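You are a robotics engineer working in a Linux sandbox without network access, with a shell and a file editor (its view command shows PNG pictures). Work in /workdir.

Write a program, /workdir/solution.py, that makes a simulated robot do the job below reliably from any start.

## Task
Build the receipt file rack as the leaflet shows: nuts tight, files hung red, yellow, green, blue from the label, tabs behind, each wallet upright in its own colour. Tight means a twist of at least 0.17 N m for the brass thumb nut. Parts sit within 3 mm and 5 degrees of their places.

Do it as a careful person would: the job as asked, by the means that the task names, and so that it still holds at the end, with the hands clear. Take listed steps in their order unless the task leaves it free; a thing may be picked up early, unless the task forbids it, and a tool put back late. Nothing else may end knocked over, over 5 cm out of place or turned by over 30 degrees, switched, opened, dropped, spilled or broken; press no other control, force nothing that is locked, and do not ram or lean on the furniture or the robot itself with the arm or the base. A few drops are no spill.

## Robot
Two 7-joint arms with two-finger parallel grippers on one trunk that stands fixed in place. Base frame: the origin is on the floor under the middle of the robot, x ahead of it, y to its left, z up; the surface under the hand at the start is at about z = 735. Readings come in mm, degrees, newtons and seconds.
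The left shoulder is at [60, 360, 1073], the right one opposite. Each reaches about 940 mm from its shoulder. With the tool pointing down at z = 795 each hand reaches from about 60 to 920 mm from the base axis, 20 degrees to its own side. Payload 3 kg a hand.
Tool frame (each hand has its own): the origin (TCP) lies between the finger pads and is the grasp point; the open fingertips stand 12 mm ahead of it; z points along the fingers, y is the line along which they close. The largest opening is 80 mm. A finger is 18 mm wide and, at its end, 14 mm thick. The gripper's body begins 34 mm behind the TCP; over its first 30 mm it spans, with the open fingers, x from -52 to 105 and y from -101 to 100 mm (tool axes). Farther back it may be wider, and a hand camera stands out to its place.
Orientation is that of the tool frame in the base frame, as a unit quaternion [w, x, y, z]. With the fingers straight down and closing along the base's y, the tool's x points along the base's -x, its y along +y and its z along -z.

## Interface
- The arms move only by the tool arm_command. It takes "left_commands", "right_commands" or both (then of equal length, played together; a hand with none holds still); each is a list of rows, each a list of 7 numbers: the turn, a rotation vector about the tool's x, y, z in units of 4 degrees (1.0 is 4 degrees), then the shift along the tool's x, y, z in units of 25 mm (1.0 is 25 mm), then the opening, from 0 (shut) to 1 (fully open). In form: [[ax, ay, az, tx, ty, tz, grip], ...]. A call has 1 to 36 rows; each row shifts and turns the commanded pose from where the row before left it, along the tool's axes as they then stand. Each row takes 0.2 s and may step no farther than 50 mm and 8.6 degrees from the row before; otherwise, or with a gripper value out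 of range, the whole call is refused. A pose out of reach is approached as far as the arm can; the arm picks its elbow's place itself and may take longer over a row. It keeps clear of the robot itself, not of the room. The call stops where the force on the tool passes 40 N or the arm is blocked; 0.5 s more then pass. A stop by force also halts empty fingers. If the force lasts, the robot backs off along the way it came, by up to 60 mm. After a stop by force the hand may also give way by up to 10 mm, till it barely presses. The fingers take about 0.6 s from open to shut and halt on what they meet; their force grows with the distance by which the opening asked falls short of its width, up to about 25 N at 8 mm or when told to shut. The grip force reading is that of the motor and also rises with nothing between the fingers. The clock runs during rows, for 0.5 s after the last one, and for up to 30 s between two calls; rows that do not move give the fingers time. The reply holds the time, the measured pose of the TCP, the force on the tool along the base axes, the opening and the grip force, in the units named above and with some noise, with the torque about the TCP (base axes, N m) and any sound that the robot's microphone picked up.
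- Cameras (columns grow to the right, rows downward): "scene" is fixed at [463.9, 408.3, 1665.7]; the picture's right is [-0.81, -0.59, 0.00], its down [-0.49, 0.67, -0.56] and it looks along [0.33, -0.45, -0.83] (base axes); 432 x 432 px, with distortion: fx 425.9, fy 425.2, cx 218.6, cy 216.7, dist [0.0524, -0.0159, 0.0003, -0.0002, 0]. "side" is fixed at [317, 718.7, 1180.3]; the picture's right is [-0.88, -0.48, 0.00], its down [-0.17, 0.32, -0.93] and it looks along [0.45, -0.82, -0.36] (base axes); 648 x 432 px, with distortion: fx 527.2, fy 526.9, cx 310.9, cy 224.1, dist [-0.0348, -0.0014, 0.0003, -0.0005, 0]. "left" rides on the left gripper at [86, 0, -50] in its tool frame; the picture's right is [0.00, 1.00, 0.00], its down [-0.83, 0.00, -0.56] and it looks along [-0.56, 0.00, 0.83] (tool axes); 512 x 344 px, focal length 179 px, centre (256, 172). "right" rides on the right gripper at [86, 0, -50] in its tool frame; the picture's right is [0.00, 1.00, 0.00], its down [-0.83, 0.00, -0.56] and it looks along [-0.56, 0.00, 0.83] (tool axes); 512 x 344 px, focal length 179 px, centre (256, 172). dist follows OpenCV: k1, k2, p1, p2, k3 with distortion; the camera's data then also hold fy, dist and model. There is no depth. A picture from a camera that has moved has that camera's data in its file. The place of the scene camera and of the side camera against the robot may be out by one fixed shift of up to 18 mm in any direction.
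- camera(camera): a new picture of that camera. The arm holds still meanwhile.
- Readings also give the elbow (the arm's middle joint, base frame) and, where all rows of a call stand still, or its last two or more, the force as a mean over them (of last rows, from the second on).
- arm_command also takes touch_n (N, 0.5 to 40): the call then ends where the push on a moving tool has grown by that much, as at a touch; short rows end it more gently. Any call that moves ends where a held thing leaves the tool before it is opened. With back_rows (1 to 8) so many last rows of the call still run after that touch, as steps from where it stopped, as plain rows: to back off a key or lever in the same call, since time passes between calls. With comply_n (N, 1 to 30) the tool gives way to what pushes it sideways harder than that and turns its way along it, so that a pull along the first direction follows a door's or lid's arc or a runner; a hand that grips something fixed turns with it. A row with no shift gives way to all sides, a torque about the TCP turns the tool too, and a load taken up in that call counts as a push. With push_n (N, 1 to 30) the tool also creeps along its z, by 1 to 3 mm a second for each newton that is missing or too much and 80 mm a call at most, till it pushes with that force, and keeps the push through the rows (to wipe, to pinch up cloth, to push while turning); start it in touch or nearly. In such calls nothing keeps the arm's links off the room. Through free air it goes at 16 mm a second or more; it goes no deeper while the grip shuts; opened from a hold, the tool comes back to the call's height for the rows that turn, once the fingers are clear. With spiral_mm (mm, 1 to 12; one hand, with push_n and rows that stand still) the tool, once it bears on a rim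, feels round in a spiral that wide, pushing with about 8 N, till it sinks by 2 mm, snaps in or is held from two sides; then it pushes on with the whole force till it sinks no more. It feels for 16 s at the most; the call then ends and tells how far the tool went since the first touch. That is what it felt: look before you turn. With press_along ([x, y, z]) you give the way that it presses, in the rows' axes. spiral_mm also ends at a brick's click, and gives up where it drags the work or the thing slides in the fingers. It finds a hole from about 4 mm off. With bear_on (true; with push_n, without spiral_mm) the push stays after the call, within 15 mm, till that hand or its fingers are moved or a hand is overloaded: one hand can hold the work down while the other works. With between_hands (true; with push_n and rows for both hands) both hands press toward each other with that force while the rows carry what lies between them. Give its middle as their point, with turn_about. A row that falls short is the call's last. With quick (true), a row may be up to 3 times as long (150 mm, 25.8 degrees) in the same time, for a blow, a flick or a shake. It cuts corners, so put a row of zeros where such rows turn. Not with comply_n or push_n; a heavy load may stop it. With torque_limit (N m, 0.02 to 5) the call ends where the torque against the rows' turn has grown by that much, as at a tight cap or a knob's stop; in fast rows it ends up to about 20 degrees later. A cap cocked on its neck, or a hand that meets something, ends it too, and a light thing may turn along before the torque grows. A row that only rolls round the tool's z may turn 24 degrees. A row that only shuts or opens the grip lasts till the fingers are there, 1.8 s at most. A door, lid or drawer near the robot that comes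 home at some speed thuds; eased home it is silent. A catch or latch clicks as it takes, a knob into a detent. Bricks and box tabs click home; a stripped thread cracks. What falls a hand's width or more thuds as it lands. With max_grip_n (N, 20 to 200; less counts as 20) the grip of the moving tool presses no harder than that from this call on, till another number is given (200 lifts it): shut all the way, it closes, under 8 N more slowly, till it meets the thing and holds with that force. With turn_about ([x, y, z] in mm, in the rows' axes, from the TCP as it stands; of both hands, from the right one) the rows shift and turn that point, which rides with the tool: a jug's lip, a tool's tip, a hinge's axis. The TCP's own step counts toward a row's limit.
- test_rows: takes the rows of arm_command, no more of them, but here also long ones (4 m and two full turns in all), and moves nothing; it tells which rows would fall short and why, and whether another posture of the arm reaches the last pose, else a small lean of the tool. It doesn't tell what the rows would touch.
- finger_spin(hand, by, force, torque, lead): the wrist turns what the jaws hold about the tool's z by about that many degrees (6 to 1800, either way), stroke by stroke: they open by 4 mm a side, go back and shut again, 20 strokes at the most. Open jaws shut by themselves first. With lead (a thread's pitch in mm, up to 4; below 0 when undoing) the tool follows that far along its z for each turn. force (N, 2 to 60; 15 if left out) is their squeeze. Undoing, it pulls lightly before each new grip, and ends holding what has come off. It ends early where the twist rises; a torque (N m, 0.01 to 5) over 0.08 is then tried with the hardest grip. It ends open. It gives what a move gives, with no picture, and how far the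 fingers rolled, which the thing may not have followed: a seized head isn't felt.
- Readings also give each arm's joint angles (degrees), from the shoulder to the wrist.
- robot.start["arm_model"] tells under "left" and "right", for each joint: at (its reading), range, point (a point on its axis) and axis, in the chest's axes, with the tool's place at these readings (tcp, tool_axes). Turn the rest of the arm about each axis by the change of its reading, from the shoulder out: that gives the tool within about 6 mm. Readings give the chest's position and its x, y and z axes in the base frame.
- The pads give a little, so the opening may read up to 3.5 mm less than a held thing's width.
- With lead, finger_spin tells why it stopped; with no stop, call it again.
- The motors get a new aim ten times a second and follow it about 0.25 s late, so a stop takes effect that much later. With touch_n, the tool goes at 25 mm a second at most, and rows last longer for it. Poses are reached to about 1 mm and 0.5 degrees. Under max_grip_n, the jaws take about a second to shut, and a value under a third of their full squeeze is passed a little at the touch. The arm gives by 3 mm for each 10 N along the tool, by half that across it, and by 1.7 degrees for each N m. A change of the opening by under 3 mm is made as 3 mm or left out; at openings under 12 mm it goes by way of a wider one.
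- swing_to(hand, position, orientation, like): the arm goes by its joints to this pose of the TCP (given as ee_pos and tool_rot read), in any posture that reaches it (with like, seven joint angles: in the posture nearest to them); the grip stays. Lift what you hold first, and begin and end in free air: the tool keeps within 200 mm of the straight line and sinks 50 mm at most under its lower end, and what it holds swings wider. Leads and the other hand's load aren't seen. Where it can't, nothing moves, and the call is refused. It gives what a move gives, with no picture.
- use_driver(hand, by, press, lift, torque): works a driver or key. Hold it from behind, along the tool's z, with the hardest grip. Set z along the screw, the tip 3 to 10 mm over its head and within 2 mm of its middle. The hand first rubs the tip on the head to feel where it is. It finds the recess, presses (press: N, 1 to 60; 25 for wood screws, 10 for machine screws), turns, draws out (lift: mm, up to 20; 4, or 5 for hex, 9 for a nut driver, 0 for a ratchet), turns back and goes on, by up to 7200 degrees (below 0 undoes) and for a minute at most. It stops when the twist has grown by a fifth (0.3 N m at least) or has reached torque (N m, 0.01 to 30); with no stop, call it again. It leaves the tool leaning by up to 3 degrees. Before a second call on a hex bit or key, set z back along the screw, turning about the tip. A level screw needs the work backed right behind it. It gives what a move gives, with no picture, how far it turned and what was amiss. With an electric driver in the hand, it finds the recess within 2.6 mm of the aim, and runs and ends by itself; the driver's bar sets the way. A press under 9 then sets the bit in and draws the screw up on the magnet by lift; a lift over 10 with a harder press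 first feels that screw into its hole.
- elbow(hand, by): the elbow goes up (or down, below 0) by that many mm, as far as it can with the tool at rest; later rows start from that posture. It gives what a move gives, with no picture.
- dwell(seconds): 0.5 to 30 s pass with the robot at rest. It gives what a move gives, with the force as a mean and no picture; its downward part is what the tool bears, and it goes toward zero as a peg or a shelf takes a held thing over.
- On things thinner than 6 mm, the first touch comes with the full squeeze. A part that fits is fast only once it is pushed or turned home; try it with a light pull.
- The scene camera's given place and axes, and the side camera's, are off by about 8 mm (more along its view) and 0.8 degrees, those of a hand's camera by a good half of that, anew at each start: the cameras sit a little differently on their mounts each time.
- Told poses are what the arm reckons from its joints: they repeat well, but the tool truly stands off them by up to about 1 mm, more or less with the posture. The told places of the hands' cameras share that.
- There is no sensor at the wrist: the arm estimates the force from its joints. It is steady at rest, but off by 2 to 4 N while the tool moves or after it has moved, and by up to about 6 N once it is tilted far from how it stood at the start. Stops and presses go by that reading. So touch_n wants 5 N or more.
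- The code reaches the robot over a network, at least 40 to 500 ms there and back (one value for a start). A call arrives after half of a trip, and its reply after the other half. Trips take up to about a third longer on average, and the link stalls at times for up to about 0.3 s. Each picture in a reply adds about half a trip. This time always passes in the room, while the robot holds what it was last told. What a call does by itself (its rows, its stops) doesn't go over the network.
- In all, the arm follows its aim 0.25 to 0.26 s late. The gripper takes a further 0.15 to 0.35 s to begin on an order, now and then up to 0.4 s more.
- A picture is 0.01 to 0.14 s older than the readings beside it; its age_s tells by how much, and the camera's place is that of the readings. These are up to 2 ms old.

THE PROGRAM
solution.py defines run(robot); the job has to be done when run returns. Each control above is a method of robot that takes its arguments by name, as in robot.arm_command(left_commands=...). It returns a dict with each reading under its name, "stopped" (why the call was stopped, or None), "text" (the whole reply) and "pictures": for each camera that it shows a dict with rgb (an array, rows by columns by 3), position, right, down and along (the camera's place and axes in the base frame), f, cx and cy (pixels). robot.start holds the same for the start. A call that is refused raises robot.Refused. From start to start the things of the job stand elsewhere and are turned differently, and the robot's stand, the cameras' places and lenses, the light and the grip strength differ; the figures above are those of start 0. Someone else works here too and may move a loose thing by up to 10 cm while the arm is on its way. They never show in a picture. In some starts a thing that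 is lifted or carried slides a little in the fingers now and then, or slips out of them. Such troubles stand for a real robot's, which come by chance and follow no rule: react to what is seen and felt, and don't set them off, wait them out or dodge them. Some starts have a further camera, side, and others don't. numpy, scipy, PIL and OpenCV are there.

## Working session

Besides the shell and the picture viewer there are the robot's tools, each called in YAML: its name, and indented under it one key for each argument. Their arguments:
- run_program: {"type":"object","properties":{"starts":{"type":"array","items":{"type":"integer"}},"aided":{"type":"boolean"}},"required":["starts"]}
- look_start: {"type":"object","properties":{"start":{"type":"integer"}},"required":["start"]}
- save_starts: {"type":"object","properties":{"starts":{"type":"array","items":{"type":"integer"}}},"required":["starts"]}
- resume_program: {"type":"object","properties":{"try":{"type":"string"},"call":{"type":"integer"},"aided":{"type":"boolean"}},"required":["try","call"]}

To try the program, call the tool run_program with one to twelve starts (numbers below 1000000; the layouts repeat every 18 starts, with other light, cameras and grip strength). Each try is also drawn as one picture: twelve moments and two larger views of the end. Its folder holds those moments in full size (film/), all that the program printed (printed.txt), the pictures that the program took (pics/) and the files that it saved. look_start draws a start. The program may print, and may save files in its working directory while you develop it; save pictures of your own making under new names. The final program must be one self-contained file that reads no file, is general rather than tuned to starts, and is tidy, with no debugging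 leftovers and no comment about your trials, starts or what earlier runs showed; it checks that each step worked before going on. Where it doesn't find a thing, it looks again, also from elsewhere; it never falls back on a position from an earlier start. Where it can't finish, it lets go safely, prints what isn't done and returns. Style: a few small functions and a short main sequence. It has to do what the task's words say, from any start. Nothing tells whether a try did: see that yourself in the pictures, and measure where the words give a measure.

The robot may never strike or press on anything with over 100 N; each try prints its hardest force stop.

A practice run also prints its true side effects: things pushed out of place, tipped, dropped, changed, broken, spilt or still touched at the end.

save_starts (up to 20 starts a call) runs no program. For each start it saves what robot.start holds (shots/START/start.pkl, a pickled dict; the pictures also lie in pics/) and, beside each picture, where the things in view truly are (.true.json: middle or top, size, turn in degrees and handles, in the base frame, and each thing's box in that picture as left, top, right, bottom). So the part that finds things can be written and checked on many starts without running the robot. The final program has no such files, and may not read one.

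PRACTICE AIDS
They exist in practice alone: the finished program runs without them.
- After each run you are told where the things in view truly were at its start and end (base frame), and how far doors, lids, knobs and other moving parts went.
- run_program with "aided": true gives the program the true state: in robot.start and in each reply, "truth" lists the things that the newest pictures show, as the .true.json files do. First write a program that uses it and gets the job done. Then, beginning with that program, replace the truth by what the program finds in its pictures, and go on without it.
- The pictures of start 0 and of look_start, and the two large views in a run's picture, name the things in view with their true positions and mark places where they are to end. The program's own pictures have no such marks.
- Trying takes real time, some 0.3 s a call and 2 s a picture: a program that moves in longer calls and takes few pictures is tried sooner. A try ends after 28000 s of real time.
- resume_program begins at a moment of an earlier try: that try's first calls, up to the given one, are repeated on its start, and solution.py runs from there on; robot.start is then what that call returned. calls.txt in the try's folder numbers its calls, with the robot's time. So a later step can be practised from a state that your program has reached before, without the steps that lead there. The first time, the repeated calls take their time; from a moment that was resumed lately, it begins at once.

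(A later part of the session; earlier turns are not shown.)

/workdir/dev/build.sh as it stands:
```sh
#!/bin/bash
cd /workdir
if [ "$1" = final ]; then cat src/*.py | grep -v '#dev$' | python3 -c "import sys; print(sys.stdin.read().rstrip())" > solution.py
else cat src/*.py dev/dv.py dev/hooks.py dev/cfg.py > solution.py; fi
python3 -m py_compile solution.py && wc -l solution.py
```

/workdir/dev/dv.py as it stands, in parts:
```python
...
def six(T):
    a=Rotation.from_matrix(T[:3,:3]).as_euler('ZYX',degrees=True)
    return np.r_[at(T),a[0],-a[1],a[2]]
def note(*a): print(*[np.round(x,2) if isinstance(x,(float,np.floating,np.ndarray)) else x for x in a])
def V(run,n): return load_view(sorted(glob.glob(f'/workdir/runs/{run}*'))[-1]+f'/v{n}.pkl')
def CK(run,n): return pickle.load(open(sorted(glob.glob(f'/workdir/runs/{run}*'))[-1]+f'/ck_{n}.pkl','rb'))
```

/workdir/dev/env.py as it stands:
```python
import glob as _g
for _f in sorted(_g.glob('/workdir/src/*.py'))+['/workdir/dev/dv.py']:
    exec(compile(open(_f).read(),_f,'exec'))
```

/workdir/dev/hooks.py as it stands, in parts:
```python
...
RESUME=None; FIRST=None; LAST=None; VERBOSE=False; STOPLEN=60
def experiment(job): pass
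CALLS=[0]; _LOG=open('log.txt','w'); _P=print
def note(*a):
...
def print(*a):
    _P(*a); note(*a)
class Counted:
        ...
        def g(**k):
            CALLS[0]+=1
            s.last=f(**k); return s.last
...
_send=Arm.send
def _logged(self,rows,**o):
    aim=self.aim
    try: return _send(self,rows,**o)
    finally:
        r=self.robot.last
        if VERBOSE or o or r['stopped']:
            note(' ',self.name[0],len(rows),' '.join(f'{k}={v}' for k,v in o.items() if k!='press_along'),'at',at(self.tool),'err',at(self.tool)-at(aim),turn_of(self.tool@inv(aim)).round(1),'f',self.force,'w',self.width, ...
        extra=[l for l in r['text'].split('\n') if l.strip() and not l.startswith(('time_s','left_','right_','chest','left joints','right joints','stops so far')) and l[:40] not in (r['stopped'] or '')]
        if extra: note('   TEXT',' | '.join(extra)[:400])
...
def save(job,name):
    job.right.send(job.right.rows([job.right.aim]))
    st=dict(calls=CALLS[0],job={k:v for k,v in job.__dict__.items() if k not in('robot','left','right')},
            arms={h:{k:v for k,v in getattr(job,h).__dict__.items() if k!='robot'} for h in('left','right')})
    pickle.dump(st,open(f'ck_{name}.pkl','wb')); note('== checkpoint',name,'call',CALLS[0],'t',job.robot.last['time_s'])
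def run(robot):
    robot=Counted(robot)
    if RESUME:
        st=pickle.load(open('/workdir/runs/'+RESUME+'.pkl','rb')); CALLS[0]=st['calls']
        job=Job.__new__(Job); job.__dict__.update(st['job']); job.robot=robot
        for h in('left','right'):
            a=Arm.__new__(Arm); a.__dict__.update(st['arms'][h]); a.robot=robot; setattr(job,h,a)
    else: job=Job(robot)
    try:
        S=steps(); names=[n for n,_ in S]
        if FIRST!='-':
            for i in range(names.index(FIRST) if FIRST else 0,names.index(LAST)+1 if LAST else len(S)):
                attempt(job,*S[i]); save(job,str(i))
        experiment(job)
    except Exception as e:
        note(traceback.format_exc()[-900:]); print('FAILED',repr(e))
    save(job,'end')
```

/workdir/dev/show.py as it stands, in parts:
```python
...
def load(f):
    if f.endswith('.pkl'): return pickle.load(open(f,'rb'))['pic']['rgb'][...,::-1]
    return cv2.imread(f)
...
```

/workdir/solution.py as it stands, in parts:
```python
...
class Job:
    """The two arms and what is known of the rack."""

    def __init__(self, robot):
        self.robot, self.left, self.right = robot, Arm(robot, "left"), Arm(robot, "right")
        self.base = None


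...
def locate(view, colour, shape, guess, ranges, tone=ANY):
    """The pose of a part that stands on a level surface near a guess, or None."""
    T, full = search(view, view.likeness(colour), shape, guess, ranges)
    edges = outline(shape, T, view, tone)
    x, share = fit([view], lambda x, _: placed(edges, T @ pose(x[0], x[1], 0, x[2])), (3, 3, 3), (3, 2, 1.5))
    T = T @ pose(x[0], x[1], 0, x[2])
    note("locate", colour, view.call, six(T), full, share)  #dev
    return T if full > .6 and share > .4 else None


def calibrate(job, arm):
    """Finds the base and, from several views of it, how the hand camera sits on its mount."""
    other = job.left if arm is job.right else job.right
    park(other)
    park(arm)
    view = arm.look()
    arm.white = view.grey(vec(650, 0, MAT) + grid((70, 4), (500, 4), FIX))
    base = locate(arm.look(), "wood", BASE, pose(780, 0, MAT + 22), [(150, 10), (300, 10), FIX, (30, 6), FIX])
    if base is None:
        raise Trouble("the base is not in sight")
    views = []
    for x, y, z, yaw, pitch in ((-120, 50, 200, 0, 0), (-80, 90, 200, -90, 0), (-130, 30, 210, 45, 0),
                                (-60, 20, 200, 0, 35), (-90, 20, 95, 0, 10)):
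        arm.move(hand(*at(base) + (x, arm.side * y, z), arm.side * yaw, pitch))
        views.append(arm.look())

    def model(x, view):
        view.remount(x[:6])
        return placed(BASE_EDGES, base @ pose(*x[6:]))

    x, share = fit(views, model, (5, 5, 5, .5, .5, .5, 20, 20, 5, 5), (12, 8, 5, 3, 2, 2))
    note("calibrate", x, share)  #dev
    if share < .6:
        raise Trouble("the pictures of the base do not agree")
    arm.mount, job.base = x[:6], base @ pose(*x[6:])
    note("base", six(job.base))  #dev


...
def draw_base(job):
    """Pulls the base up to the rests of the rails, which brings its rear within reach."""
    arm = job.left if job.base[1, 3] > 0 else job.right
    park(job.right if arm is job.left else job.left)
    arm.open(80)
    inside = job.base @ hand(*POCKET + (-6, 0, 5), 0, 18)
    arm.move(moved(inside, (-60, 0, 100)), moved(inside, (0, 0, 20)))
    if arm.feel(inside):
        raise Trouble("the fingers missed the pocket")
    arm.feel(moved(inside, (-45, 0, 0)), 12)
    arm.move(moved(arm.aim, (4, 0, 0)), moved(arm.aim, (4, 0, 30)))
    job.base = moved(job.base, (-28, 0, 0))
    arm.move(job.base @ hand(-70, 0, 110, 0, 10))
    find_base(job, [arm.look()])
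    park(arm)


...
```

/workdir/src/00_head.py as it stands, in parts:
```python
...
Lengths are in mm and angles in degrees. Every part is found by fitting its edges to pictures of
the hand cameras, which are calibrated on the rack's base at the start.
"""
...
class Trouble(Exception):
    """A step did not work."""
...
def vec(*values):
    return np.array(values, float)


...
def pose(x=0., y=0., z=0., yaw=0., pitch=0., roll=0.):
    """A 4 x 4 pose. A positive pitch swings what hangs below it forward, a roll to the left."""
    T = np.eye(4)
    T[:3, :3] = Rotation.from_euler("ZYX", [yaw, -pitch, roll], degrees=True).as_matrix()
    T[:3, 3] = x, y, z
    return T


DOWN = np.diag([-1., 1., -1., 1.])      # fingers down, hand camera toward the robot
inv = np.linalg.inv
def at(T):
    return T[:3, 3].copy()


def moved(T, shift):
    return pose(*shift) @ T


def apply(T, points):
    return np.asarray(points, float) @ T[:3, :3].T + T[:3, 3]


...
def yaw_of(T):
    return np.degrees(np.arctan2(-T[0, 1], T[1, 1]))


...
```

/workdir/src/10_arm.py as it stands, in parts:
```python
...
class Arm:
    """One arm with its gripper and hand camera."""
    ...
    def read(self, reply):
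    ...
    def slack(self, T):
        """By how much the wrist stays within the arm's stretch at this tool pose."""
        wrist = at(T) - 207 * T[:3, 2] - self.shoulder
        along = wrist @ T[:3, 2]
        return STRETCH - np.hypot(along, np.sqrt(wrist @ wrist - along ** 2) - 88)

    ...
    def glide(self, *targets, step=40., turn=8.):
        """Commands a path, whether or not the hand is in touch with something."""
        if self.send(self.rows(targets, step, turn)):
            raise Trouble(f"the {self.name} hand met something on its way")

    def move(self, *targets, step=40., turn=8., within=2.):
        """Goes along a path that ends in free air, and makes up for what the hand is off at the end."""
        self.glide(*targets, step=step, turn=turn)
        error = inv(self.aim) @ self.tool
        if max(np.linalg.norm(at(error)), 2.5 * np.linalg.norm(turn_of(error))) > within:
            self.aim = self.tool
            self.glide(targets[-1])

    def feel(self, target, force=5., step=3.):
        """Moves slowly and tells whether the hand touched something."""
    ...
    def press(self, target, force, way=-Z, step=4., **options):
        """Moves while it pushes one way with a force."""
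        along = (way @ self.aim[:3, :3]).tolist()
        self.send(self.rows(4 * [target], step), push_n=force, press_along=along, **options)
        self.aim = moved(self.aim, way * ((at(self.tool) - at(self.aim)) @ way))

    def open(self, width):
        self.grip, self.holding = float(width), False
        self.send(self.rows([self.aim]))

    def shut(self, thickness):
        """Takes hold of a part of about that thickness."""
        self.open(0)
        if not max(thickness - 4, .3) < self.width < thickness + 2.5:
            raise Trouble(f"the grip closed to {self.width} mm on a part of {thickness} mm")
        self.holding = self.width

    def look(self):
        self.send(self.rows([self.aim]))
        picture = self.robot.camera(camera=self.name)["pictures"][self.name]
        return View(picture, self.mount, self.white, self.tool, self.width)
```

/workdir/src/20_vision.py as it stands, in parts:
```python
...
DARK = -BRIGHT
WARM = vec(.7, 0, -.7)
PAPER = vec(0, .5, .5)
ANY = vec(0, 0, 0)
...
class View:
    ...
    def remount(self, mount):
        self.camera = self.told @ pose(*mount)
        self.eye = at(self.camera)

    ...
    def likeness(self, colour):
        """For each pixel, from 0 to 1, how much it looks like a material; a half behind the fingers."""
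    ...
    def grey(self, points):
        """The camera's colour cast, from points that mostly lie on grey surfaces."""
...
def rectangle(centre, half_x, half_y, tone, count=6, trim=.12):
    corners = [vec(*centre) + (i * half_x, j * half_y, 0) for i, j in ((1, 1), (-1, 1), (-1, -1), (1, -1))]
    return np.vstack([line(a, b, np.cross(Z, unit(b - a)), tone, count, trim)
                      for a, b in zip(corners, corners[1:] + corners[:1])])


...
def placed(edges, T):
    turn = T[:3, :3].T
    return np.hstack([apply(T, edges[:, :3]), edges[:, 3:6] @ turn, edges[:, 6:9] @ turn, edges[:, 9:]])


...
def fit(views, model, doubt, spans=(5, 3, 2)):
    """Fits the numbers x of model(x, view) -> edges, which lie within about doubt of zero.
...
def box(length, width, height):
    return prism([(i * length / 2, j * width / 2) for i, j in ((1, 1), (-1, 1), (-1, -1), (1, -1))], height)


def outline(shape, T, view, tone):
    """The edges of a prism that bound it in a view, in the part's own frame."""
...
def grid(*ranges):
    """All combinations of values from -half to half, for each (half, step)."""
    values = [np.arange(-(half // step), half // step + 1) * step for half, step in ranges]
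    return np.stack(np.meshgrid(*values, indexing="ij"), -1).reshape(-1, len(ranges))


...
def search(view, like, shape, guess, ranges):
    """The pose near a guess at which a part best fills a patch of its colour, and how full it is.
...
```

View /workdir/v/a.png

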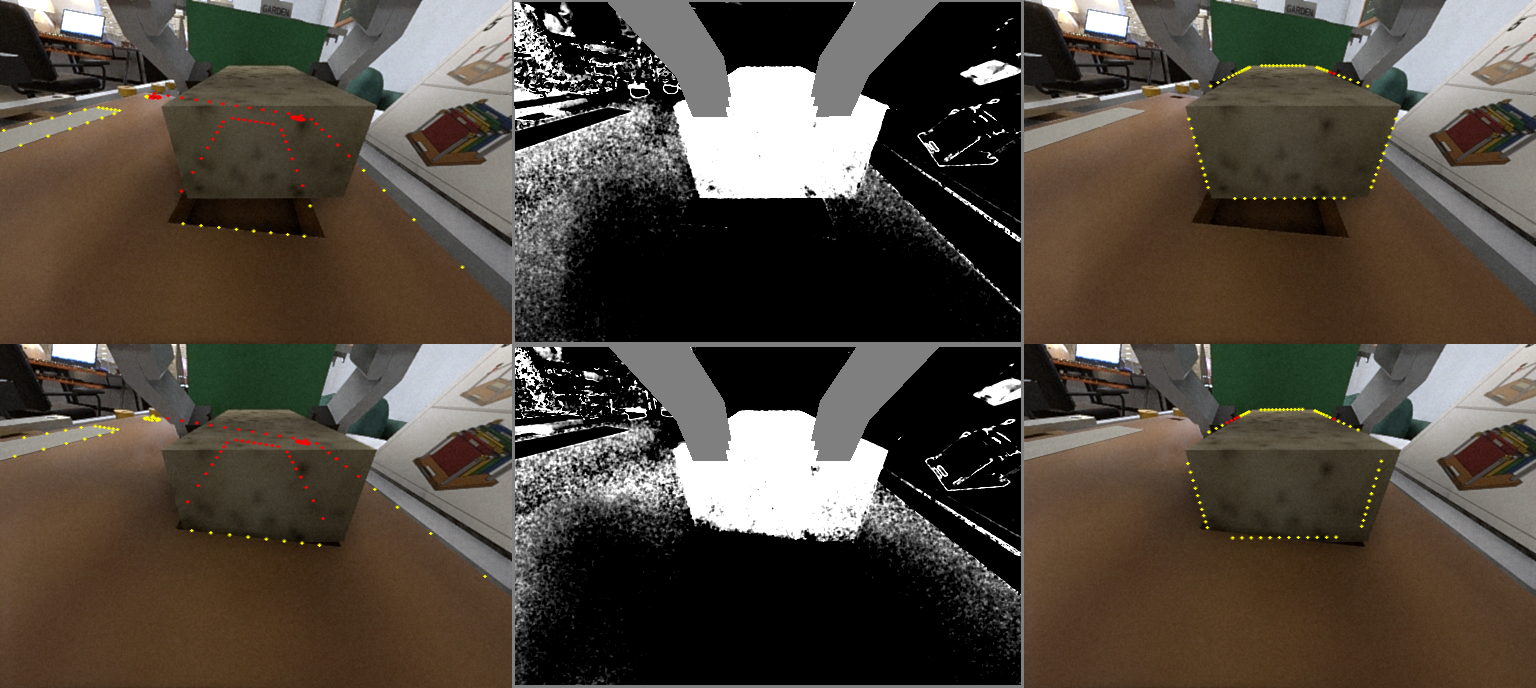

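```bash
cd /workdir; cat > src/30_job.py <<'E'
# ---------------------------------------------------------------- the kit

class Part:
    """A kind of part. Its origin is the middle of its top; the fingers close along its y."""

    def __init__(self, name, colour, shape, tone=ANY, marks=np.zeros((0, 12))):
        self.name, self.colour, self.shape, self.tone, self.marks = name, colour, shape, tone, marks
        self.thickness = np.ptp(shape[..., 1])

    def edges(self, T, view):
        return np.vstack([outline(self.shape, T, view, self.tone), self.marks])


MAT = 744.              # height of the mat on which the kit lies
FIX = (0, 1)            # a range that is not searched

# Places on the base, from the middle of its top; its label is toward -x.
SOCKETS = FAR_LEFT, NEAR_LEFT, FAR_RIGHT, NEAR_RIGHT = [vec(i * 82, j * 106, 0) for j in (1, -1) for i in (1, -1)]
POCKET = vec(30, 0, 0)
BASE_EDGES = np.vstack([np.delete(rectangle((0, 0, 0), 100, 125, WARM, 12, .05), np.s_[12:24], 0),
                        *(rectangle(socket, 6.2, 6.2, (DARK - WARM) / 2, 3, .25) for socket in SOCKETS),
                        rectangle(POCKET, 25.7, 65.7, DARK, 8), rectangle((-84, 0, 0), 10.4, 40.4, PAPER)])

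BASE = Part("base", "wood", box(200, 250, 22))
WEIGHT = Part("weight", "granite", box(130, 50, 30))
HOLDER = Part("post holder", "wood", box(22, 22, 12))
POST = Part("post", "metal", box(12, 12, 153))


class Job:
    """The two arms and what is known of the rack."""

    def __init__(self, robot):
        self.robot, self.left, self.right = robot, Arm(robot, "left"), Arm(robot, "right")
        self.base, self.kit, self.fitted = None, None, []

    def use(self, arm):
        """Clears the middle for one arm."""
        park(self.left if arm is self.right else self.right)
        return arm


# ---------------------------------------------------------------- finding and handling parts

def hand(x, y, z, yaw=0., pitch=0., roll=0.):
    return pose(x, y, z, yaw, pitch, roll) @ DOWN


def raised(T, height):
    return moved(T, (0, 0, max(0, height - T[2, 3])))


def park(arm):
    home = hand(540, arm.side * 300, 1040)
    if not np.allclose(arm.aim, home):
        arm.move(raised(arm.aim, 1000), home, within=9)


def reachable(arm, choices, tool=lambda T: T):
    """The first choice that the arm reaches with ease, or else the last."""
    return next((choice for choice in choices if arm.slack(tool(choice)) > 5), choices[-1])


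def locate(view, part, guess, ranges):
    """The pose of a part that stands on a level surface near a guess, or None."""
    T, full = search(view, view.likeness(part.colour), part.shape, guess, ranges)
    edges = part.edges(T, view)
    x, share = fit([view], lambda x, _: placed(edges, T @ pose(x[0], x[1], 0, x[2])), (3, 3, 3), (3, 2, 1.5))
    T = T @ pose(x[0], x[1], 0, x[2])
    note("locate", part.name, view.call, six(T)[:4], full, share)  #dev
    return T if full > .6 and share > .4 else None


def seek(arm, part, guess, ranges, stand):
    """Looks for a part from a stand and, if need be, from beside it."""
    for aside in ((0, 0, 0), (-30, 50, 30), (-30, -50, 30)):
        arm.move(moved(stand, aside), within=9)
        T = locate(arm.look(), part, guess, ranges)
        if T is not None:
            return T
    raise Trouble(f"the {part.name} is not in sight")


def grasp(arm, part, T, grip, rise=20.):
    """Comes down on a part with the hand at grip in the part's frame, and takes hold."""
    arm.move(moved(T @ grip, (0, 0, rise)))
    if arm.feel(T @ grip, 6, 5):
        raise Trouble(f"the fingers came down on the {part.name}")
    arm.shut(part.thickness)
    arm.part, arm.load = part, inv(grip)


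def holding_at(arm, T):
    """The tool pose that puts the held part at T."""
    return T @ inv(arm.load)


def sight(arm):
    """Measures how the held part sits in the fingers."""
    view, part = arm.look(), arm.part
    T, full = search(view, view.likeness(part.colour), part.shape, arm.tool @ arm.load,
                     [(10, 2), FIX, (10, 2), FIX, (12, 2)])
    edges = part.edges(T, view)
    x, share = fit([view], lambda x, _: placed(edges, T @ pose(*x)), (3, 1, 3, .5, 3, 1), (8, 5, 3, 2))
    T = T @ pose(*x)
    note("sight", part.name, view.call, six(inv(arm.tool @ arm.load) @ T), full, share)  #dev
    if share < .4:
        raise Trouble(f"the {part.name} cannot be made out in the fingers")
    arm.load = inv(arm.tool) @ T
    view.blocks.append((part.shape, T))
    return view


def probe(arm, point, pitch=15.):
    """Lowers the shut fingertips on a point and tells by how much the surface lies higher."""
    touch = hand(*point + (0, 0, 12 * np.cos(np.radians(pitch)) + 9 * np.sin(np.radians(pitch))), 0, pitch)
    arm.grip = 0.
    arm.move(raised(touch, arm.aim[2, 3]), moved(touch, (0, 0, 14)))
    if not arm.feel(moved(touch, (0, 0, -4))):
        raise Trouble("a part is not where it was seen")
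    return arm.tool[2, 3] - touch[2, 3]


def drag(arm, top, by, force):
    """Slides a flat part toward the robot under the shut fingertips."""
    probe(arm, top)
    arm.press(arm.aim, force)
    arm.press(moved(arm.aim, (-by, 0, 0)), force)
    arm.glide(moved(arm.aim, (0, 0, 10)), moved(arm.aim, (0, 0, 120)))


# ---------------------------------------------------------------- the base

def calibrate(job, arm):
    """Finds the base and, from several views of it, how the hand camera sits on its mount."""
    park(job.use(arm))
    arm.white = arm.look().grey(vec(650, 0, MAT) + grid((70, 4), (500, 4), FIX))
    base = job.base
    if base is None:
        base = seek(arm, BASE, pose(780, 0, MAT + 22), [(150, 10), (300, 10), FIX, (30, 6), FIX], arm.aim)
    views = []
    for x, y, z, yaw, pitch in ((-120, 50, 200, 0, 0), (-80, 90, 200, -90, 0), (-130, 30, 210, 45, 0),
                                (-60, 20, 200, 0, 35), (-90, 20, 95, 0, 10)):
        arm.move(hand(*at(base) + (x, arm.side * y, z), arm.side * yaw, pitch), within=9)
        views.append(arm.look())

    def model(x, view):
        view.remount(x[:6])
        return placed(BASE_EDGES, base @ pose(*x[6:]))

    x, share = fit(views, model, (5, 5, 5, .5, .5, .5, 20, 20, 5, 5), (12, 8, 5, 3, 2, 2))
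    note("calibrate", x, share)  #dev
    if share < .6:
        job.base = None
        raise Trouble("the pictures of the base do not agree")
    arm.mount = x[:6]
    job.base = job.kit = base @ pose(*x[6:])


def find_base(job, view):
    """Corrects the base's pose from a view."""
    view.blocks += [(part.shape, job.base @ T) for part, T in job.fitted]
    x, share = fit([view], lambda x, _: placed(BASE_EDGES, job.base @ pose(*x)), (10, 10, .2, 5), (8, 5, 3, 2, 2))
    note("base", view.call, six(job.base @ pose(*x))[:4], share)  #dev
    if share < .5:
        raise Trouble("the base is not where it was")
    job.base = job.base @ pose(*x)


def draw_base(job):
    """Pulls the base up to the rests of the rails, which brings its rear within reach."""
    arm = job.use(job.left if job.base[1, 3] > 0 else job.right)
    arm.grip = 80.
    inside = job.base @ hand(*POCKET + (-6, 0, 5), 0, 18)
    arm.move(moved(inside, (-60, 0, 100)), moved(inside, (0, 0, 20)))
    if arm.feel(inside):
        raise Trouble("the fingers missed the pocket")
    arm.feel(moved(inside, (-48, 0, 0)), 12)
    job.base = moved(job.base, (min(0, arm.tool[0, 3] - inside[0, 3] + 12.5), 0, 0))
    arm.move(moved(arm.aim, (4, 0, 0)), moved(arm.aim, (4, 0, 30)), job.base @ hand(-70, 0, 110, 0, 10))
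    find_base(job, arm.look())


E
cat > src/40_weight.py <<'E'
# ---------------------------------------------------------------- weight

WEIGHT_GRIP = hand(-8, 0, -2, 0, 22)
HAND = np.array([(x, y, -37) for x in (-26, 26) for y in (-101, 101)] + [(-52, 0, -34), (105, 0, -45)])


def take_weight(job, arm):
    """Picks the weight up, after sliding it out from before the wallets where they hinder the hand."""
    clear = job.kit[0, 3] - 89
    T, wide = job.kit @ pose(-150, -330, 8), [(130, 6), (220, 6), FIX, (90, 9), FIX]
    arm.grip = 80.
    T = seek(arm, WEIGHT, T, wide, hand(560, T[1, 3], 1000))
    for _ in range(4):
        T = T if abs(yaw_of(T) - 20) < 90 else T @ pose(yaw=180)
        excess = apply(T @ WEIGHT_GRIP, HAND)[:, 0].max() - clear
        if excess > 3:
            arm.move(hand(*at(T) + (-20, 0, 130), 0, 15), within=9)
        else:
            arm.move(moved(T @ WEIGHT_GRIP, (0, 0, 160)), moved(T @ WEIGHT_GRIP, (0, 0, 90)), within=9)
        seen = seek(arm, WEIGHT, T, [(110, 5), (110, 5), FIX, (90, 9), FIX], arm.aim)
        if np.linalg.norm(at(seen) - at(T)) > 12 or abs(yaw_of(inv(T) @ seen)) > 8:
            arm.move(raised(arm.aim, 930), within=9)
        elif excess > 3:
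            drag(arm, at(seen), excess + 4, 18)
            seen, arm.grip = moved(seen, (-excess, 0, 0)), 80.
        else:
            return grasp(arm, WEIGHT, seen, WEIGHT_GRIP)
        T = seen
    raise Trouble("the weight cannot be got at")


def lower_weight(job, arm):
    """Dips one corner of the held weight into the pocket, nests it there, and levels the rest."""
    def corner(x, y, z, pitch, tip):
        return holding_at(arm, job.base @ pose(*POCKET + (x - 25.7, y - 65.7, z), 0, pitch)
                          @ pose(0, 0, 0, 90, tip) @ pose(65, -25, 30))

    arm.move(corner(3, 4, 20, 8, 3), corner(3, 4, 7, 8, 3), step=25)
    sight(arm)
    arm.move(corner(3, 4, 5, 8, 3), within=1.5)
    if arm.feel(corner(3, 4, -4, 8, 3)):
        return
    arm.glide(corner(3, -1, -4, 8, 3), corner(3, -.5, -4, 8, 0), corner(-.7, -.5, -4, 8, 0), step=2, turn=1)
    pitch = reachable(arm, (2, 3, 4, 5, 6, 7, 8), lambda pitch: corner(0, 0, -11, pitch, 0))
    arm.press(corner(0, 0, -4, pitch, 0), 2) if False else None
    arm.feel(corner(-.3, 0, -10.5, pitch, 0), 8, 1)
    arm.open(64)


def set_weight(job):
    arm = job.use(job.right)
    arm.move(job.base @ hand(-70, 0, 130, 0, 10), within=9)
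    find_base(job, arm.look())
    arm.move(hand(560, job.base[1, 3] - 100, 1000), within=9)
    take_weight(job, arm)
    seat = job.base @ pose(*POCKET + (0, 0, 14), 90)
    level = moved(holding_at(arm, seat), (0, 0, 45))
    lane = lambda y: moved(level, (595 - level[0, 3], y - level[1, 3], 0))
    arm.glide(raised(arm.aim, level[2, 3]), lane(arm.aim[1, 3]), lane(level[1, 3] + 30), step=25)
    for _ in range(3):
        lower_weight(job, arm)
        if arm.holding:
            continue
        arm.move(moved(arm.aim, (0, 0, 40)), within=9)
        arm.move(moved(seat @ hand(0, 0, 50, -90, 20), (-15, 0, 0)), within=9)
        high = probe(arm, at(seat) - (5, 0, 0), 20)
        note("weight high", high)  #dev
        arm.glide(moved(arm.aim, (0, 0, 40)))
        if abs(high) < 2.5:
            return job.fitted.append((WEIGHT, inv(job.base) @ seat))
        arm.grip = 80.
        lodged = moved(seat, (-3, 0, 8)) @ pose(roll=-12)
        arm.move(moved(lodged @ WEIGHT_GRIP, (0, 0, 40)))
        grasp(arm, WEIGHT, lodged, WEIGHT_GRIP)
        arm.glide(moved(arm.aim, (0, 0, 25)), step=5)
    raise Trouble("the weight does not go into its pocket")


E
sed -i '/if False else None/d' src/40_weight.py
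cat > src/90_main.py <<'E'
# ---------------------------------------------------------------- the job

def steps():
    return [("cal l", lambda job: calibrate(job, job.left)),
            ("cal r", lambda job: calibrate(job, job.right)),
            ("draw", draw_base),
            ("weight", set_weight)]


def attempt(job, name, step):
    step(job)
E
cat > dev/cfg.py <<'E'
def experiment(job):
    global VERBOSE
    A=job.right
    yb=job.kit[1,3]
    A.grip=40.
    A.move(raised(A.aim,960),hand(660,yb-182,960,0,28))
    A.look()
    P=pose(720,yb-182,897); G=hand(0,0,-13,0,28)
    A.move(moved(P@G,(-40,0,10)))
    A.look()
    A.move(P@G,within=1)
    A.look()
    VERBOSE=True
    A.shut(12); A.part,A.load=POST,inv(G)
    A.look()
    A.glide(moved(A.aim,(0,0,45)),step=10)
    A.look()
    S=job.base@pose(*NEAR_LEFT+(0,0,153))
    A.move(holding_at(A,moved(S,(0,0,22))),holding_at(A,moved(S,(0,0,5))),within=1)
    A.look()
    save(job,'hover')
E
dev/build.sh dev
```

```text
785 solution.py
```

run_program:
  starts: [8,2]
  aided: true

```text
start 8: the program crashed; ended at 95 s after 67 calls; force stops 0; side effects: fr weight is still touched; picture: runs/012_start8/film.png
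truly, at the start (base frame, mm): granite weight middle [623.0, -286.0, 759.0], turned -12.0 degrees; square post middle [720.0, -118.0, 826.0], turned -90.0 degrees; square post middle [775.0, -118.0, 826.0], turned -90.0 degrees; square post middle [830.0, -118.0, 826.0], turned -90.0 degrees; square post middle [885.0, -118.0, 826.0], turned -90.0 degrees; file rail middle [610.0, 64.0, 755.0], turned -90.0 degrees; file rail middle [657.0, 64.0, 755.0], turned -90.0 degrees; red receipt file middle [795.0, 337.0, 817.0], turned 0.0 degrees; red paper wallet middle [810.0, -233.0, 812.0], turned 0.0 degrees; yellow receipt file middle [795.0, 469.0, 817.0], turned 0.0 degrees; yellow paper wallet middle [810.0, -337.0, 812.0], turned 0.0 degrees; green receipt file middle [795.0, 271.0, 817.0], turned 0.0 degrees; green paper wallet middle [810.0, -181.0, 812.0], turned 0.0 degrees; blue receipt file middle [795.0, 403.0, 817.0], turned 0.0 degrees; blue paper wallet middle [810.0, -285.0, 812.0], turned 0.0 degrees; brass thumb nut middle [630.0, 429.0, 751.0], turned -90.0 degrees
truly, at the end (base frame, mm): granite weight middle [612.0, -269.0, 810.0], turned 29.0 degrees; square post middle [720.0, -118.0, 826.0], turned -90.0 degrees; square post middle [775.0, -118.0, 826.0], turned -90.0 degrees; square post middle [830.0, -118.0, 826.0], turned -90.0 degrees; square post middle [885.0, -118.0, 826.0], turned -90.0 degrees; file rail middle [610.0, 64.0, 755.0], turned -90.0 degrees; file rail middle [657.0, 64.0, 755.0], turned -90.0 degrees; red receipt file middle [795.0, 337.0, 817.0], turned 0.0 degrees; red paper wallet middle [810.0, -233.0, 812.0], turned 0.0 degrees; yellow receipt file middle [795.0, 469.0, 817.0], turned 0.0 degrees; yellow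 paper wallet middle [810.0, -337.0, 812.0], turned 0.0 degrees; green receipt file middle [795.0, 271.0, 817.0], turned 0.0 degrees; green paper wallet middle [810.0, -181.0, 812.0], turned 0.0 degrees; blue receipt file middle [795.0, 403.0, 817.0], turned 0.0 degrees; blue paper wallet middle [810.0, -285.0, 812.0], turned 0.0 degrees; brass thumb nut middle [630.0, 429.0, 751.0], turned -90.0 degrees
FAILED Trouble('the right hand met something on its way')
Traceback (most recent call last):
  File "solution.py", line 764, in run
    save(job,'end')
    ~~~~^^^^^^^^^^^
  File "solution.py", line 747, in save
    pickle.dump(st,open(f'ck_{name}.pkl','wb')); note('== checkpoint',name,'call',CALLS[0],'t',job.robot.last['time_s'])
    ~~~~~~~~~~~^^^^^^^^^^^^^^^^^^^^^^^^^^^^^^^^
_pickle.PicklingError: Can't pickle <class '<run_path>.Part'>: import of module '<run_path>' failed

start 2: the program ran to its end; ended at 27 s after 23 calls; force stops 0; side effects: none; picture: runs/012_start2/film.png
truly, at the start (base frame, mm): granite weight middle [663.0, -397.0, 759.0], turned -99.0 degrees; square post middle [720.0, -268.0, 826.0], turned -90.0 degrees; square post middle [775.0, -268.0, 826.0], turned -90.0 degrees; square post middle [830.0, -268.0, 826.0], turned -90.0 degrees; square post middle [885.0, -268.0, 826.0], turned -90.0 degrees; file rail middle [610.0, -86.0, 755.0], turned -90.0 degrees; file rail middle [657.0, -86.0, 755.0], turned -90.0 degrees; red receipt file middle [795.0, 187.0, 817.0], turned 0.0 degrees; red paper wallet middle [810.0, -383.0, 812.0], turned 0.0 degrees; yellow receipt file middle [795.0, 319.0, 817.0], turned 0.0 degrees; yellow paper wallet middle [810.0, -487.0, 812.0], turned 0.0 degrees; green receipt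 file middle [795.0, 121.0, 817.0], turned 0.0 degrees; green paper wallet middle [810.0, -331.0, 812.0], turned 0.0 degrees; blue receipt file middle [795.0, 253.0, 817.0], turned 0.0 degrees; blue paper wallet middle [810.0, -435.0, 812.0], turned 0.0 degrees; brass thumb nut middle [639.0, 283.0, 751.0], turned -100.0 degrees
truly, at the end (base frame, mm): granite weight middle [663.0, -397.0, 759.0], turned -99.0 degrees; square post middle [720.0, -268.0, 826.0], turned -90.0 degrees; square post middle [775.0, -268.0, 826.0], turned -90.0 degrees; square post middle [830.0, -268.0, 826.0], turned -90.0 degrees; square post middle [885.0, -268.0, 826.0], turned -90.0 degrees; file rail middle [610.0, -86.0, 755.0], turned -90.0 degrees; file rail middle [657.0, -86.0, 755.0], turned -90.0 degrees; red receipt file middle [795.0, 187.0, 817.0], turned 0.0 degrees; red paper wallet middle [810.0, -383.0, 812.0], turned 0.0 degrees; yellow receipt file middle [795.0, 319.0, 817.0], turned 0.0 degrees; yellow paper wallet middle [810.0, -487.0, 812.0], turned 0.0 degrees; green receipt file middle [795.0, 121.0, 817.0], turned 0.0 degrees; green paper wallet middle [810.0, -331.0, 812.0], turned 0.0 degrees; blue receipt file middle [795.0, 253.0, 817.0], turned 0.0 degrees; blue paper wallet middle [810.0, -435.0, 812.0], turned 0.0 degrees; brass thumb nut middle [639.0, 283.0, 751.0], turned -100.0 degrees
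FAILED Trouble('the pictures of the base do not agree')
```

```bash
cd /workdir; for d in runs/012*; do echo $d; cut -c1-200 $d/log.txt; done
```

```text
runs/012_start2
[7] locate base 7 [ 793.84 -133.22  766.      0.07] 0.7 0.55
[22] calibrate [ -3.23   1.61   3.25   0.26  -0.3   -0.4    4.44 -15.84   0.03  -1.37] 0.26
[22] Traceback (most recent call last):
  File "solution.py", line 760, in run
    attempt(job,*S[i]); save(job,str(i))
    ~~~~~~~^^^^^^^^^^^
  File "solution.py", line 673, in attempt
    step(job)
    ~~~~^^^^^
  File "solution.py", line 666, in <lambda>
    return [("cal l", lambda job: calibrate(job, job.left)),
                                  ~~~~~~~~~^^^^^^^^^^^^^^^
  File "solution.py", line 557, in calibrate
    raise Trouble("the pictures of the base do not agree")
<run_path>.Trouble: the pictures of the base do not agree

[22] FAILED Trouble('the pictures of the base do not agree')
[23] == checkpoint end call 23 t 27.1
runs/012_start8
[7] locate base 7 [815.95  66.08 766.     0.31] 0.86 0.69
[22] calibrate [ -2.81  -7.58  -5.97   0.55   0.2   -0.   -14.99  -2.6    0.74  -0.38] 0.98
[23] == checkpoint 0 call 23 t 26.2
[41] calibrate [-2.17  3.03 -6.28  0.42 -0.05  0.25 -0.03  1.12 -0.34  0.18] 0.98
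[42] == checkpoint 1 call 42 t 50.5
[45]   l 7 touch_n=5.0 at [825.2  63.4 771.6] err [ 0.25 -1.17  0.21] [-0.1 -0.1 -0.4] f [-0.6  1.  -0.5] w 79.9 
[46]   l 16 touch_n=12 at [783.6  64.  772.7] err [ 6.65 -0.57  1.31] [-0.2 -0.5 -0.2] f [1.9 1.5 1.9] w 79.9 row 16 (left hand): TOUCH; the commanded pose now lies on th
[49] base 49 [773.01  63.32 766.53  -0.03] 1.0
[50] == checkpoint 2 call 50 t 69.0
[54] base 54 [772.78  64.44 766.32   0.15] 1.0
[58] locate weight 58 [ 624.68 -286.23  774.39  -11.43] 0.95 0.9
[62] locate weight 62 [ 624.23 -285.78  774.39  -11.5 ] 1.0 0.91
[64]   r 4 touch_n=6 at [ 617.5 -285.9  772.6] err [ 1.11 -1.71  0.21] [-0.2 -0.2  0.3] f [2.4 1.3 0.1] w 79.9 
[66]   r 31  at [ 607.5 -270.1  823.9] err [  12.5  -356.62    0.58] [ -1.   -0.6 -60.5] f [ 0.7  0.3 -7.5] w 50.0 row 10 (right hand): the arm was blocked (forearm on somethi
[66]    TEXT the right forearm leant on something, up to 58 N | hardest press of base, trunk or arm so far: 32 N
[66] Traceback (most recent call last):
  File "solution.py", line 760, in run
    attempt(job,*S[i]); save(job,str(i))
    ~~~~~~~^^^^^^^^^^^
  File "solution.py", line 673, in attempt
    step(job)
    ~~~~^^^^^
  File "solution.py", line 643, in set_weight
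    arm.glide(raised(arm.aim, level[2, 3]), lane(arm.aim[1, 3]), lane(level[1, 3] + 30), step=25)
    ~~~~~~~~~^^^^^^^^^^^^^^^^^^^^^^^^^^^^^^^^^^^^^^^^^^^^^^^^^^^^^^^^^^^^^^^^^^^^^^^^^^^^^^^^^^^^
  File "solution.py", line 137, in glide
    raise Trouble(f"the {self.name} hand met something on its way")
<run_path>.Trouble: the right hand met something on its way

[66] FAILED Trouble('the right hand met something on its way')
[67]    TEXT hardest press of base, trunk or arm so far: 32 N
```

```bash
cd /workdir; grep -n "blocked" runs/012_start8/log.txt | cut -c150-500; ls runs/012_start8/film; python3 - <<'E'
import cv2,glob
f=sorted(glob.glob('/workdir/runs/012_start8/film/*'))
print([ (x.split('/')[-1],cv2.imread(x).shape) for x in f if x.endswith('png')][-4:])
E
```

```text
s blocked (forearm on somethi
00_0s.png
01_5s.png
02_18s.png
03_24s.png
04_38s.png
05_43s.png
06_54s.png
07_60s.png
08_72s.png
09_78s.png
10_91s.png
11_95s.png
[('08_72s.png', (400, 640, 3)), ('09_78s.png', (400, 640, 3)), ('10_91s.png', (400, 640, 3)), ('11_95s.png', (400, 640, 3))]
```

View /workdir/runs/012_start8/film.png

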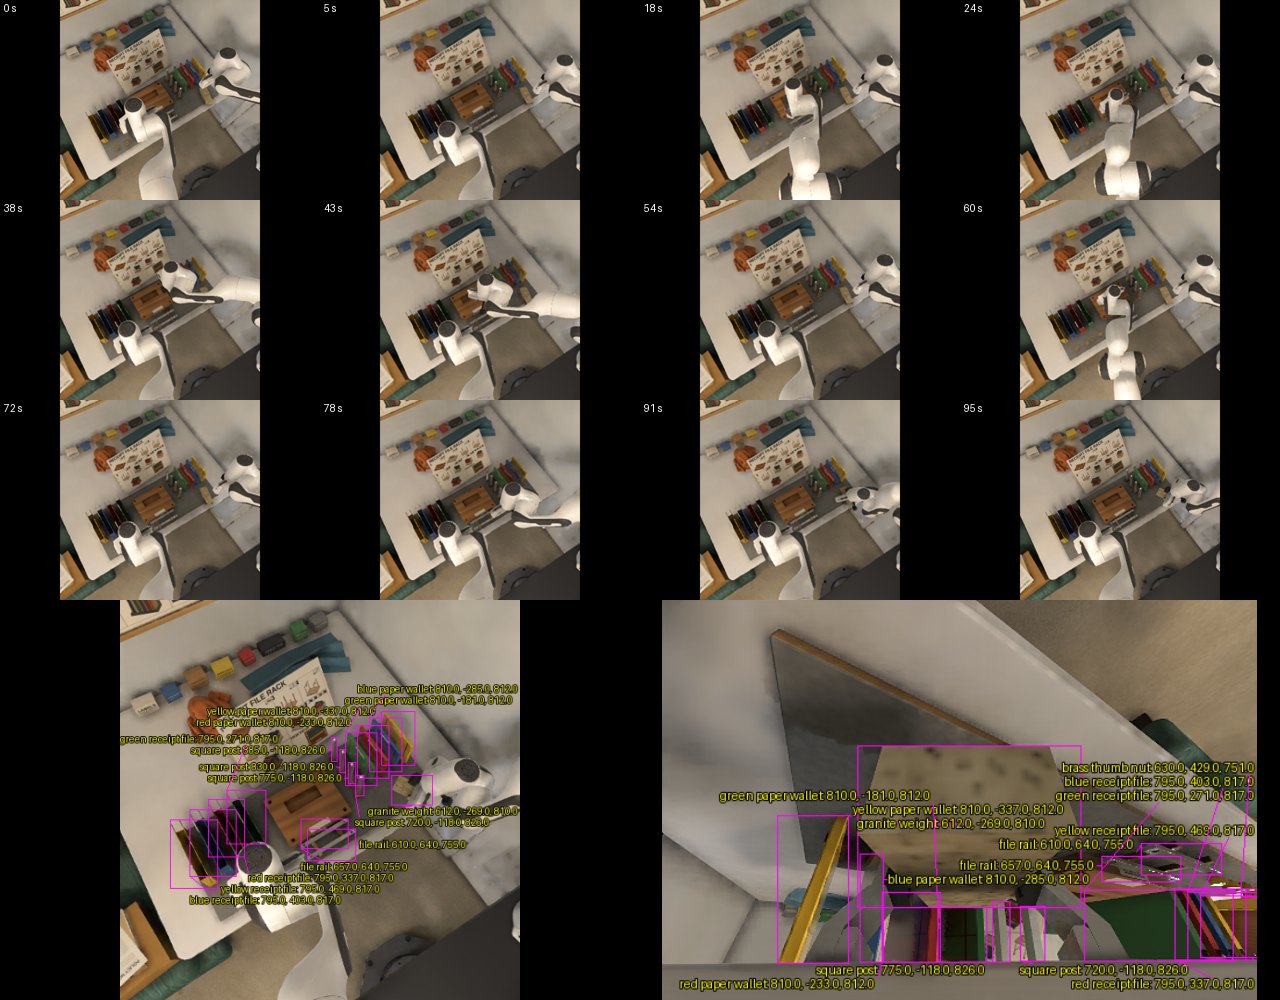

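```bash
cd /workdir; python3 - <<'E'
p='/workdir/dev/hooks.py'; s=open(p).read()
s=s.replace("""    try: return _send(self,rows,**o)
    finally:
        r=self.robot.last
""","""    try: return _send(self,rows,**o)
    finally:
        r=self.robot.last
        print_=_P; print_(CALLS[0],self.name[0],six(self.tool@DOWN).round(0),'elbow',np.round(r[self.name+'_elbow']),'j',np.round(r[self.name+'_joint angles']),file=_ELB,flush=True)
""").replace("_P=print","_P=print; _ELB=open('elbow.txt','w')")
s=s.replace("pickle.dump(st,open(f'ck_{name}.pkl','wb'));","_pk(open(f'ck_{name}.pkl','wb')).dump(st);").replace("st=pickle.load(open('/workdir/runs/'+RESUME+'.pkl','rb'));","st=_upk(open('/workdir/runs/'+RESUME+'.pkl','rb')).load();")
open(p,'w').write(s)
p='/workdir/dev/dv.py'; s=open(p).read()
s=s.replace("def CK(run,n): return pickle.load(open(sorted(glob.glob(f'/workdir/runs/{run}*'))[-1]+f'/ck_{n}.pkl','rb'))","""class _pk(pickle.Pickler):
    def persistent_id(s,o): return o.name if isinstance(o,Part) else None
class _upk(pickle.Unpickler):
    def persistent_load(s,n):
        L=[p for g in list(globals().values()) for p in (g.values() if isinstance(g,dict) else g if isinstance(g,list) else [g]) if isinstance(p,Part)]
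        return [p for p in L if p.name==n][0]
def CK(run,n): return _upk(open(sorted(glob.glob(f'/workdir/runs/{run}*'))[-1]+f'/ck_{n}.pkl','rb')).load()""")
open(p,'w').write(s)
E
python3 - <<'E'
import pickle,numpy as np,cv2,json
d=pickle.load(open('/workdir/shots/8/start.pkl','rb'))
for h in ('right',):
    m=d['arm_model'][h]
    for k in m: print(k,m[k])
print(d['right_joint angles'],d['right_elbow'])
for s in (8,): 
    d=pickle.load(open(f'/workdir/shots/{s}/start.pkl','rb'))
    ims=[d['pictures'][k]['rgb'][...,::-1] for k in ('scene','side')]
    cv2.imwrite('/workdir/v/a.png',cv2.resize(np.hstack(ims),None,fx=1.4,fy=1.4))
    for k in ('scene','side'): print({a:b for a,b in d['pictures'][k].items() if a!='rgb'})
E
```

```text
at [6.95, 1.99, 4.72, 118.33, -0.24, 59.64, 11.7]
range [[-164.0, 164.0], [-99.0, 99.0], [-164.0, 164.0], [6.0, 174.0], [-164.0, 164.0], [-33.0, 179.0], [-209.0, 119.0]]
point [[60.0, -360.0, 0.0], [60.0, -360.0, 0.0], [70.9, -358.7, 315.8], [151.7, -342.0, 312.9], [517.0, -266.2, 190.3], [517.0, -266.2, 190.3], [603.2, -248.3, 83.4]]
axis [[0.0, 0.0, 1.0], [-0.1209, 0.9927, 0.0], [0.0345, 0.0042, 0.9994], [-0.2022, 0.9793, 0.0029], [0.8451, 0.176, -0.5048], [-0.2043, 0.9789, -0.0007], [0.0009, -0.0006, -1.0]]
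slides [False, False, False, False, False, False, False]
tcp [603.3, -248.3, -16.6]
tool_axes [[-1.0, -0.0016, -0.0009], [-0.0016, 1.0, -0.0006], [0.0009, -0.0006, -1.0]]
[6.9, 2.0, 4.7, 118.3, -0.2, 59.6, 11.7] [152.0, -341.9, 1385.9]
{'position': array([ 293.1,  282.8, 2111.9]), 'right': array([-0.5325, -0.8465,  0.    ]), 'down': array([-0.7864,  0.4947, -0.3699]), 'along': array([ 0.3131, -0.197 , -0.9291]), 'f': 437.9, 'cx': 218.6, 'cy': 216.7, 'fy': 437.2, 'dist': array([ 0.0524, -0.0159,  0.0003, -0.0002,  0.    ]), 'model': 'radial', 'age_s': 0.099}
{'position': array([  56. ,  697.4, 1157. ]), 'right': array([-0.693 , -0.7209,  0.    ]), 'down': array([-0.2316,  0.2227, -0.947 ]), 'along': array([ 0.6827, -0.6563, -0.3213]), 'f': 479.7, 'cx': 310.9, 'cy': 224.1, 'fy': 479.5, 'dist': array([-0.0348, -0.0014,  0.0003, -0.0005,  0.    ]), 'model': 'radial', 'age_s': 0.093}
```

View /workdir/v/a.png

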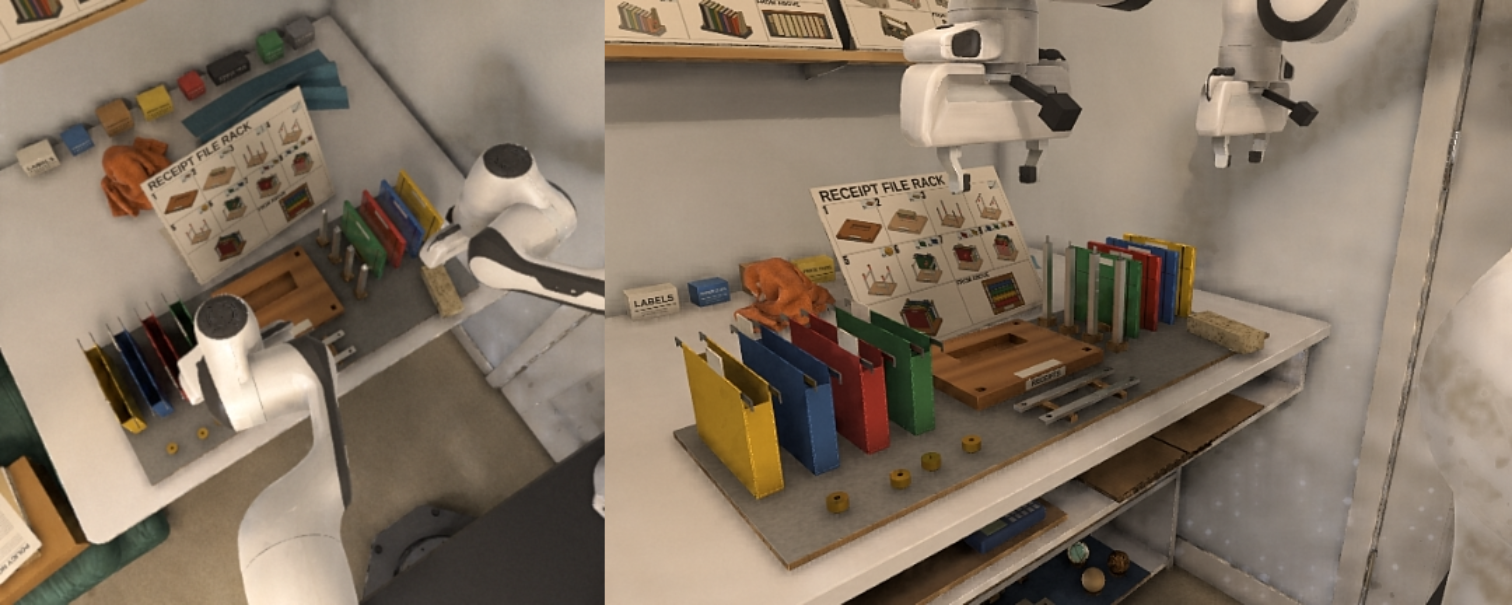

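```bash
cd /workdir; python3 - <<'E'
import pickle,numpy as np,cv2
np.set_printoptions(precision=0,suppress=True)
d=pickle.load(open(f'/workdir/shots/8/start.pkl','rb'))
def hit(k,u,v,z):
    p=d['pictures'][k]; K=np.array([[p['f'],0,p['cx']],[0,p['fy'],p['cy']],[0,0,1]])
    x,y=cv2.undistortPoints(np.array([[[u,v]]],float),K,p['dist'])[0,0]
    r=x*p['right']+y*p['down']+p['along']; return p['position']+r*(z-p['position'][2])/r[2]
for u,v,z in((330,17,735),(465,170,735),(492,385,0),(552,452,0),(440,338,0),(88,540,735)): print(hit('scene',u/1.4,v/1.4,z))
for u,v,z in((1330,323,735),(1195,290,735)): print(hit('side',u/1.4-432,v/1.4,z))
E
```

```text
[1486. -551.  735.]
[ 855. -565.  735.]
[ 397. -552.    0.]
[ 112. -577.    0.]
[ 633. -503.    0.]
[550. 654. 735.]
[ 533. -523.  735.]
[ 834. -521.  735.]
```

```bash
cd /workdir; python3 - <<'E'
p='/workdir/src/40_weight.py'; s=open(p).read()
a=s.index("    level = moved(holding_at"); b=s.index("    for _ in range(3):\n        lower_weight")
s=s[:a]+'''    lane = job.kit @ pose(-205, -40, 70)
    arm.glide(raised(arm.aim, lane[2, 3] - 15), step=15)
    arm.glide(shifted_to(arm.aim, lane[0, 3], arm.aim[1, 3]), shifted_to(arm.aim, *at(lane)[:2]),
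              shifted_to(holding_at(arm, moved(seat, (0, 0, 40))), lane[0, 3], lane[1, 3] + 60), step=25)
'''+s[b:]
s=s.replace("abs(yaw_of(T) - 20) < 90","abs(yaw_of(T) + 15) < 90")
open(p,'w').write(s)
p='/workdir/src/30_job.py'; s=open(p).read()
s=s.replace('''def park(arm):''','''def shifted_to(T, x, y):
    return moved(T, (x - T[0, 3], y - T[1, 3], 0))


def park(arm):''')
s=s.replace('''    park(job.use(arm))
    arm.white''','''    arm.grip = 80.
    job.use(arm).move(raised(arm.aim, 1000), hand(580, arm.side * 20, 1060), within=9)
    arm.white''')
s=s.replace("[(150, 10), (300, 10), FIX, (30, 6), FIX]","[(150, 10), (200, 10), FIX, (30, 6), FIX]")
open(p,'w').write(s)
E
dev/build.sh dev
```

```text
798 solution.py
```

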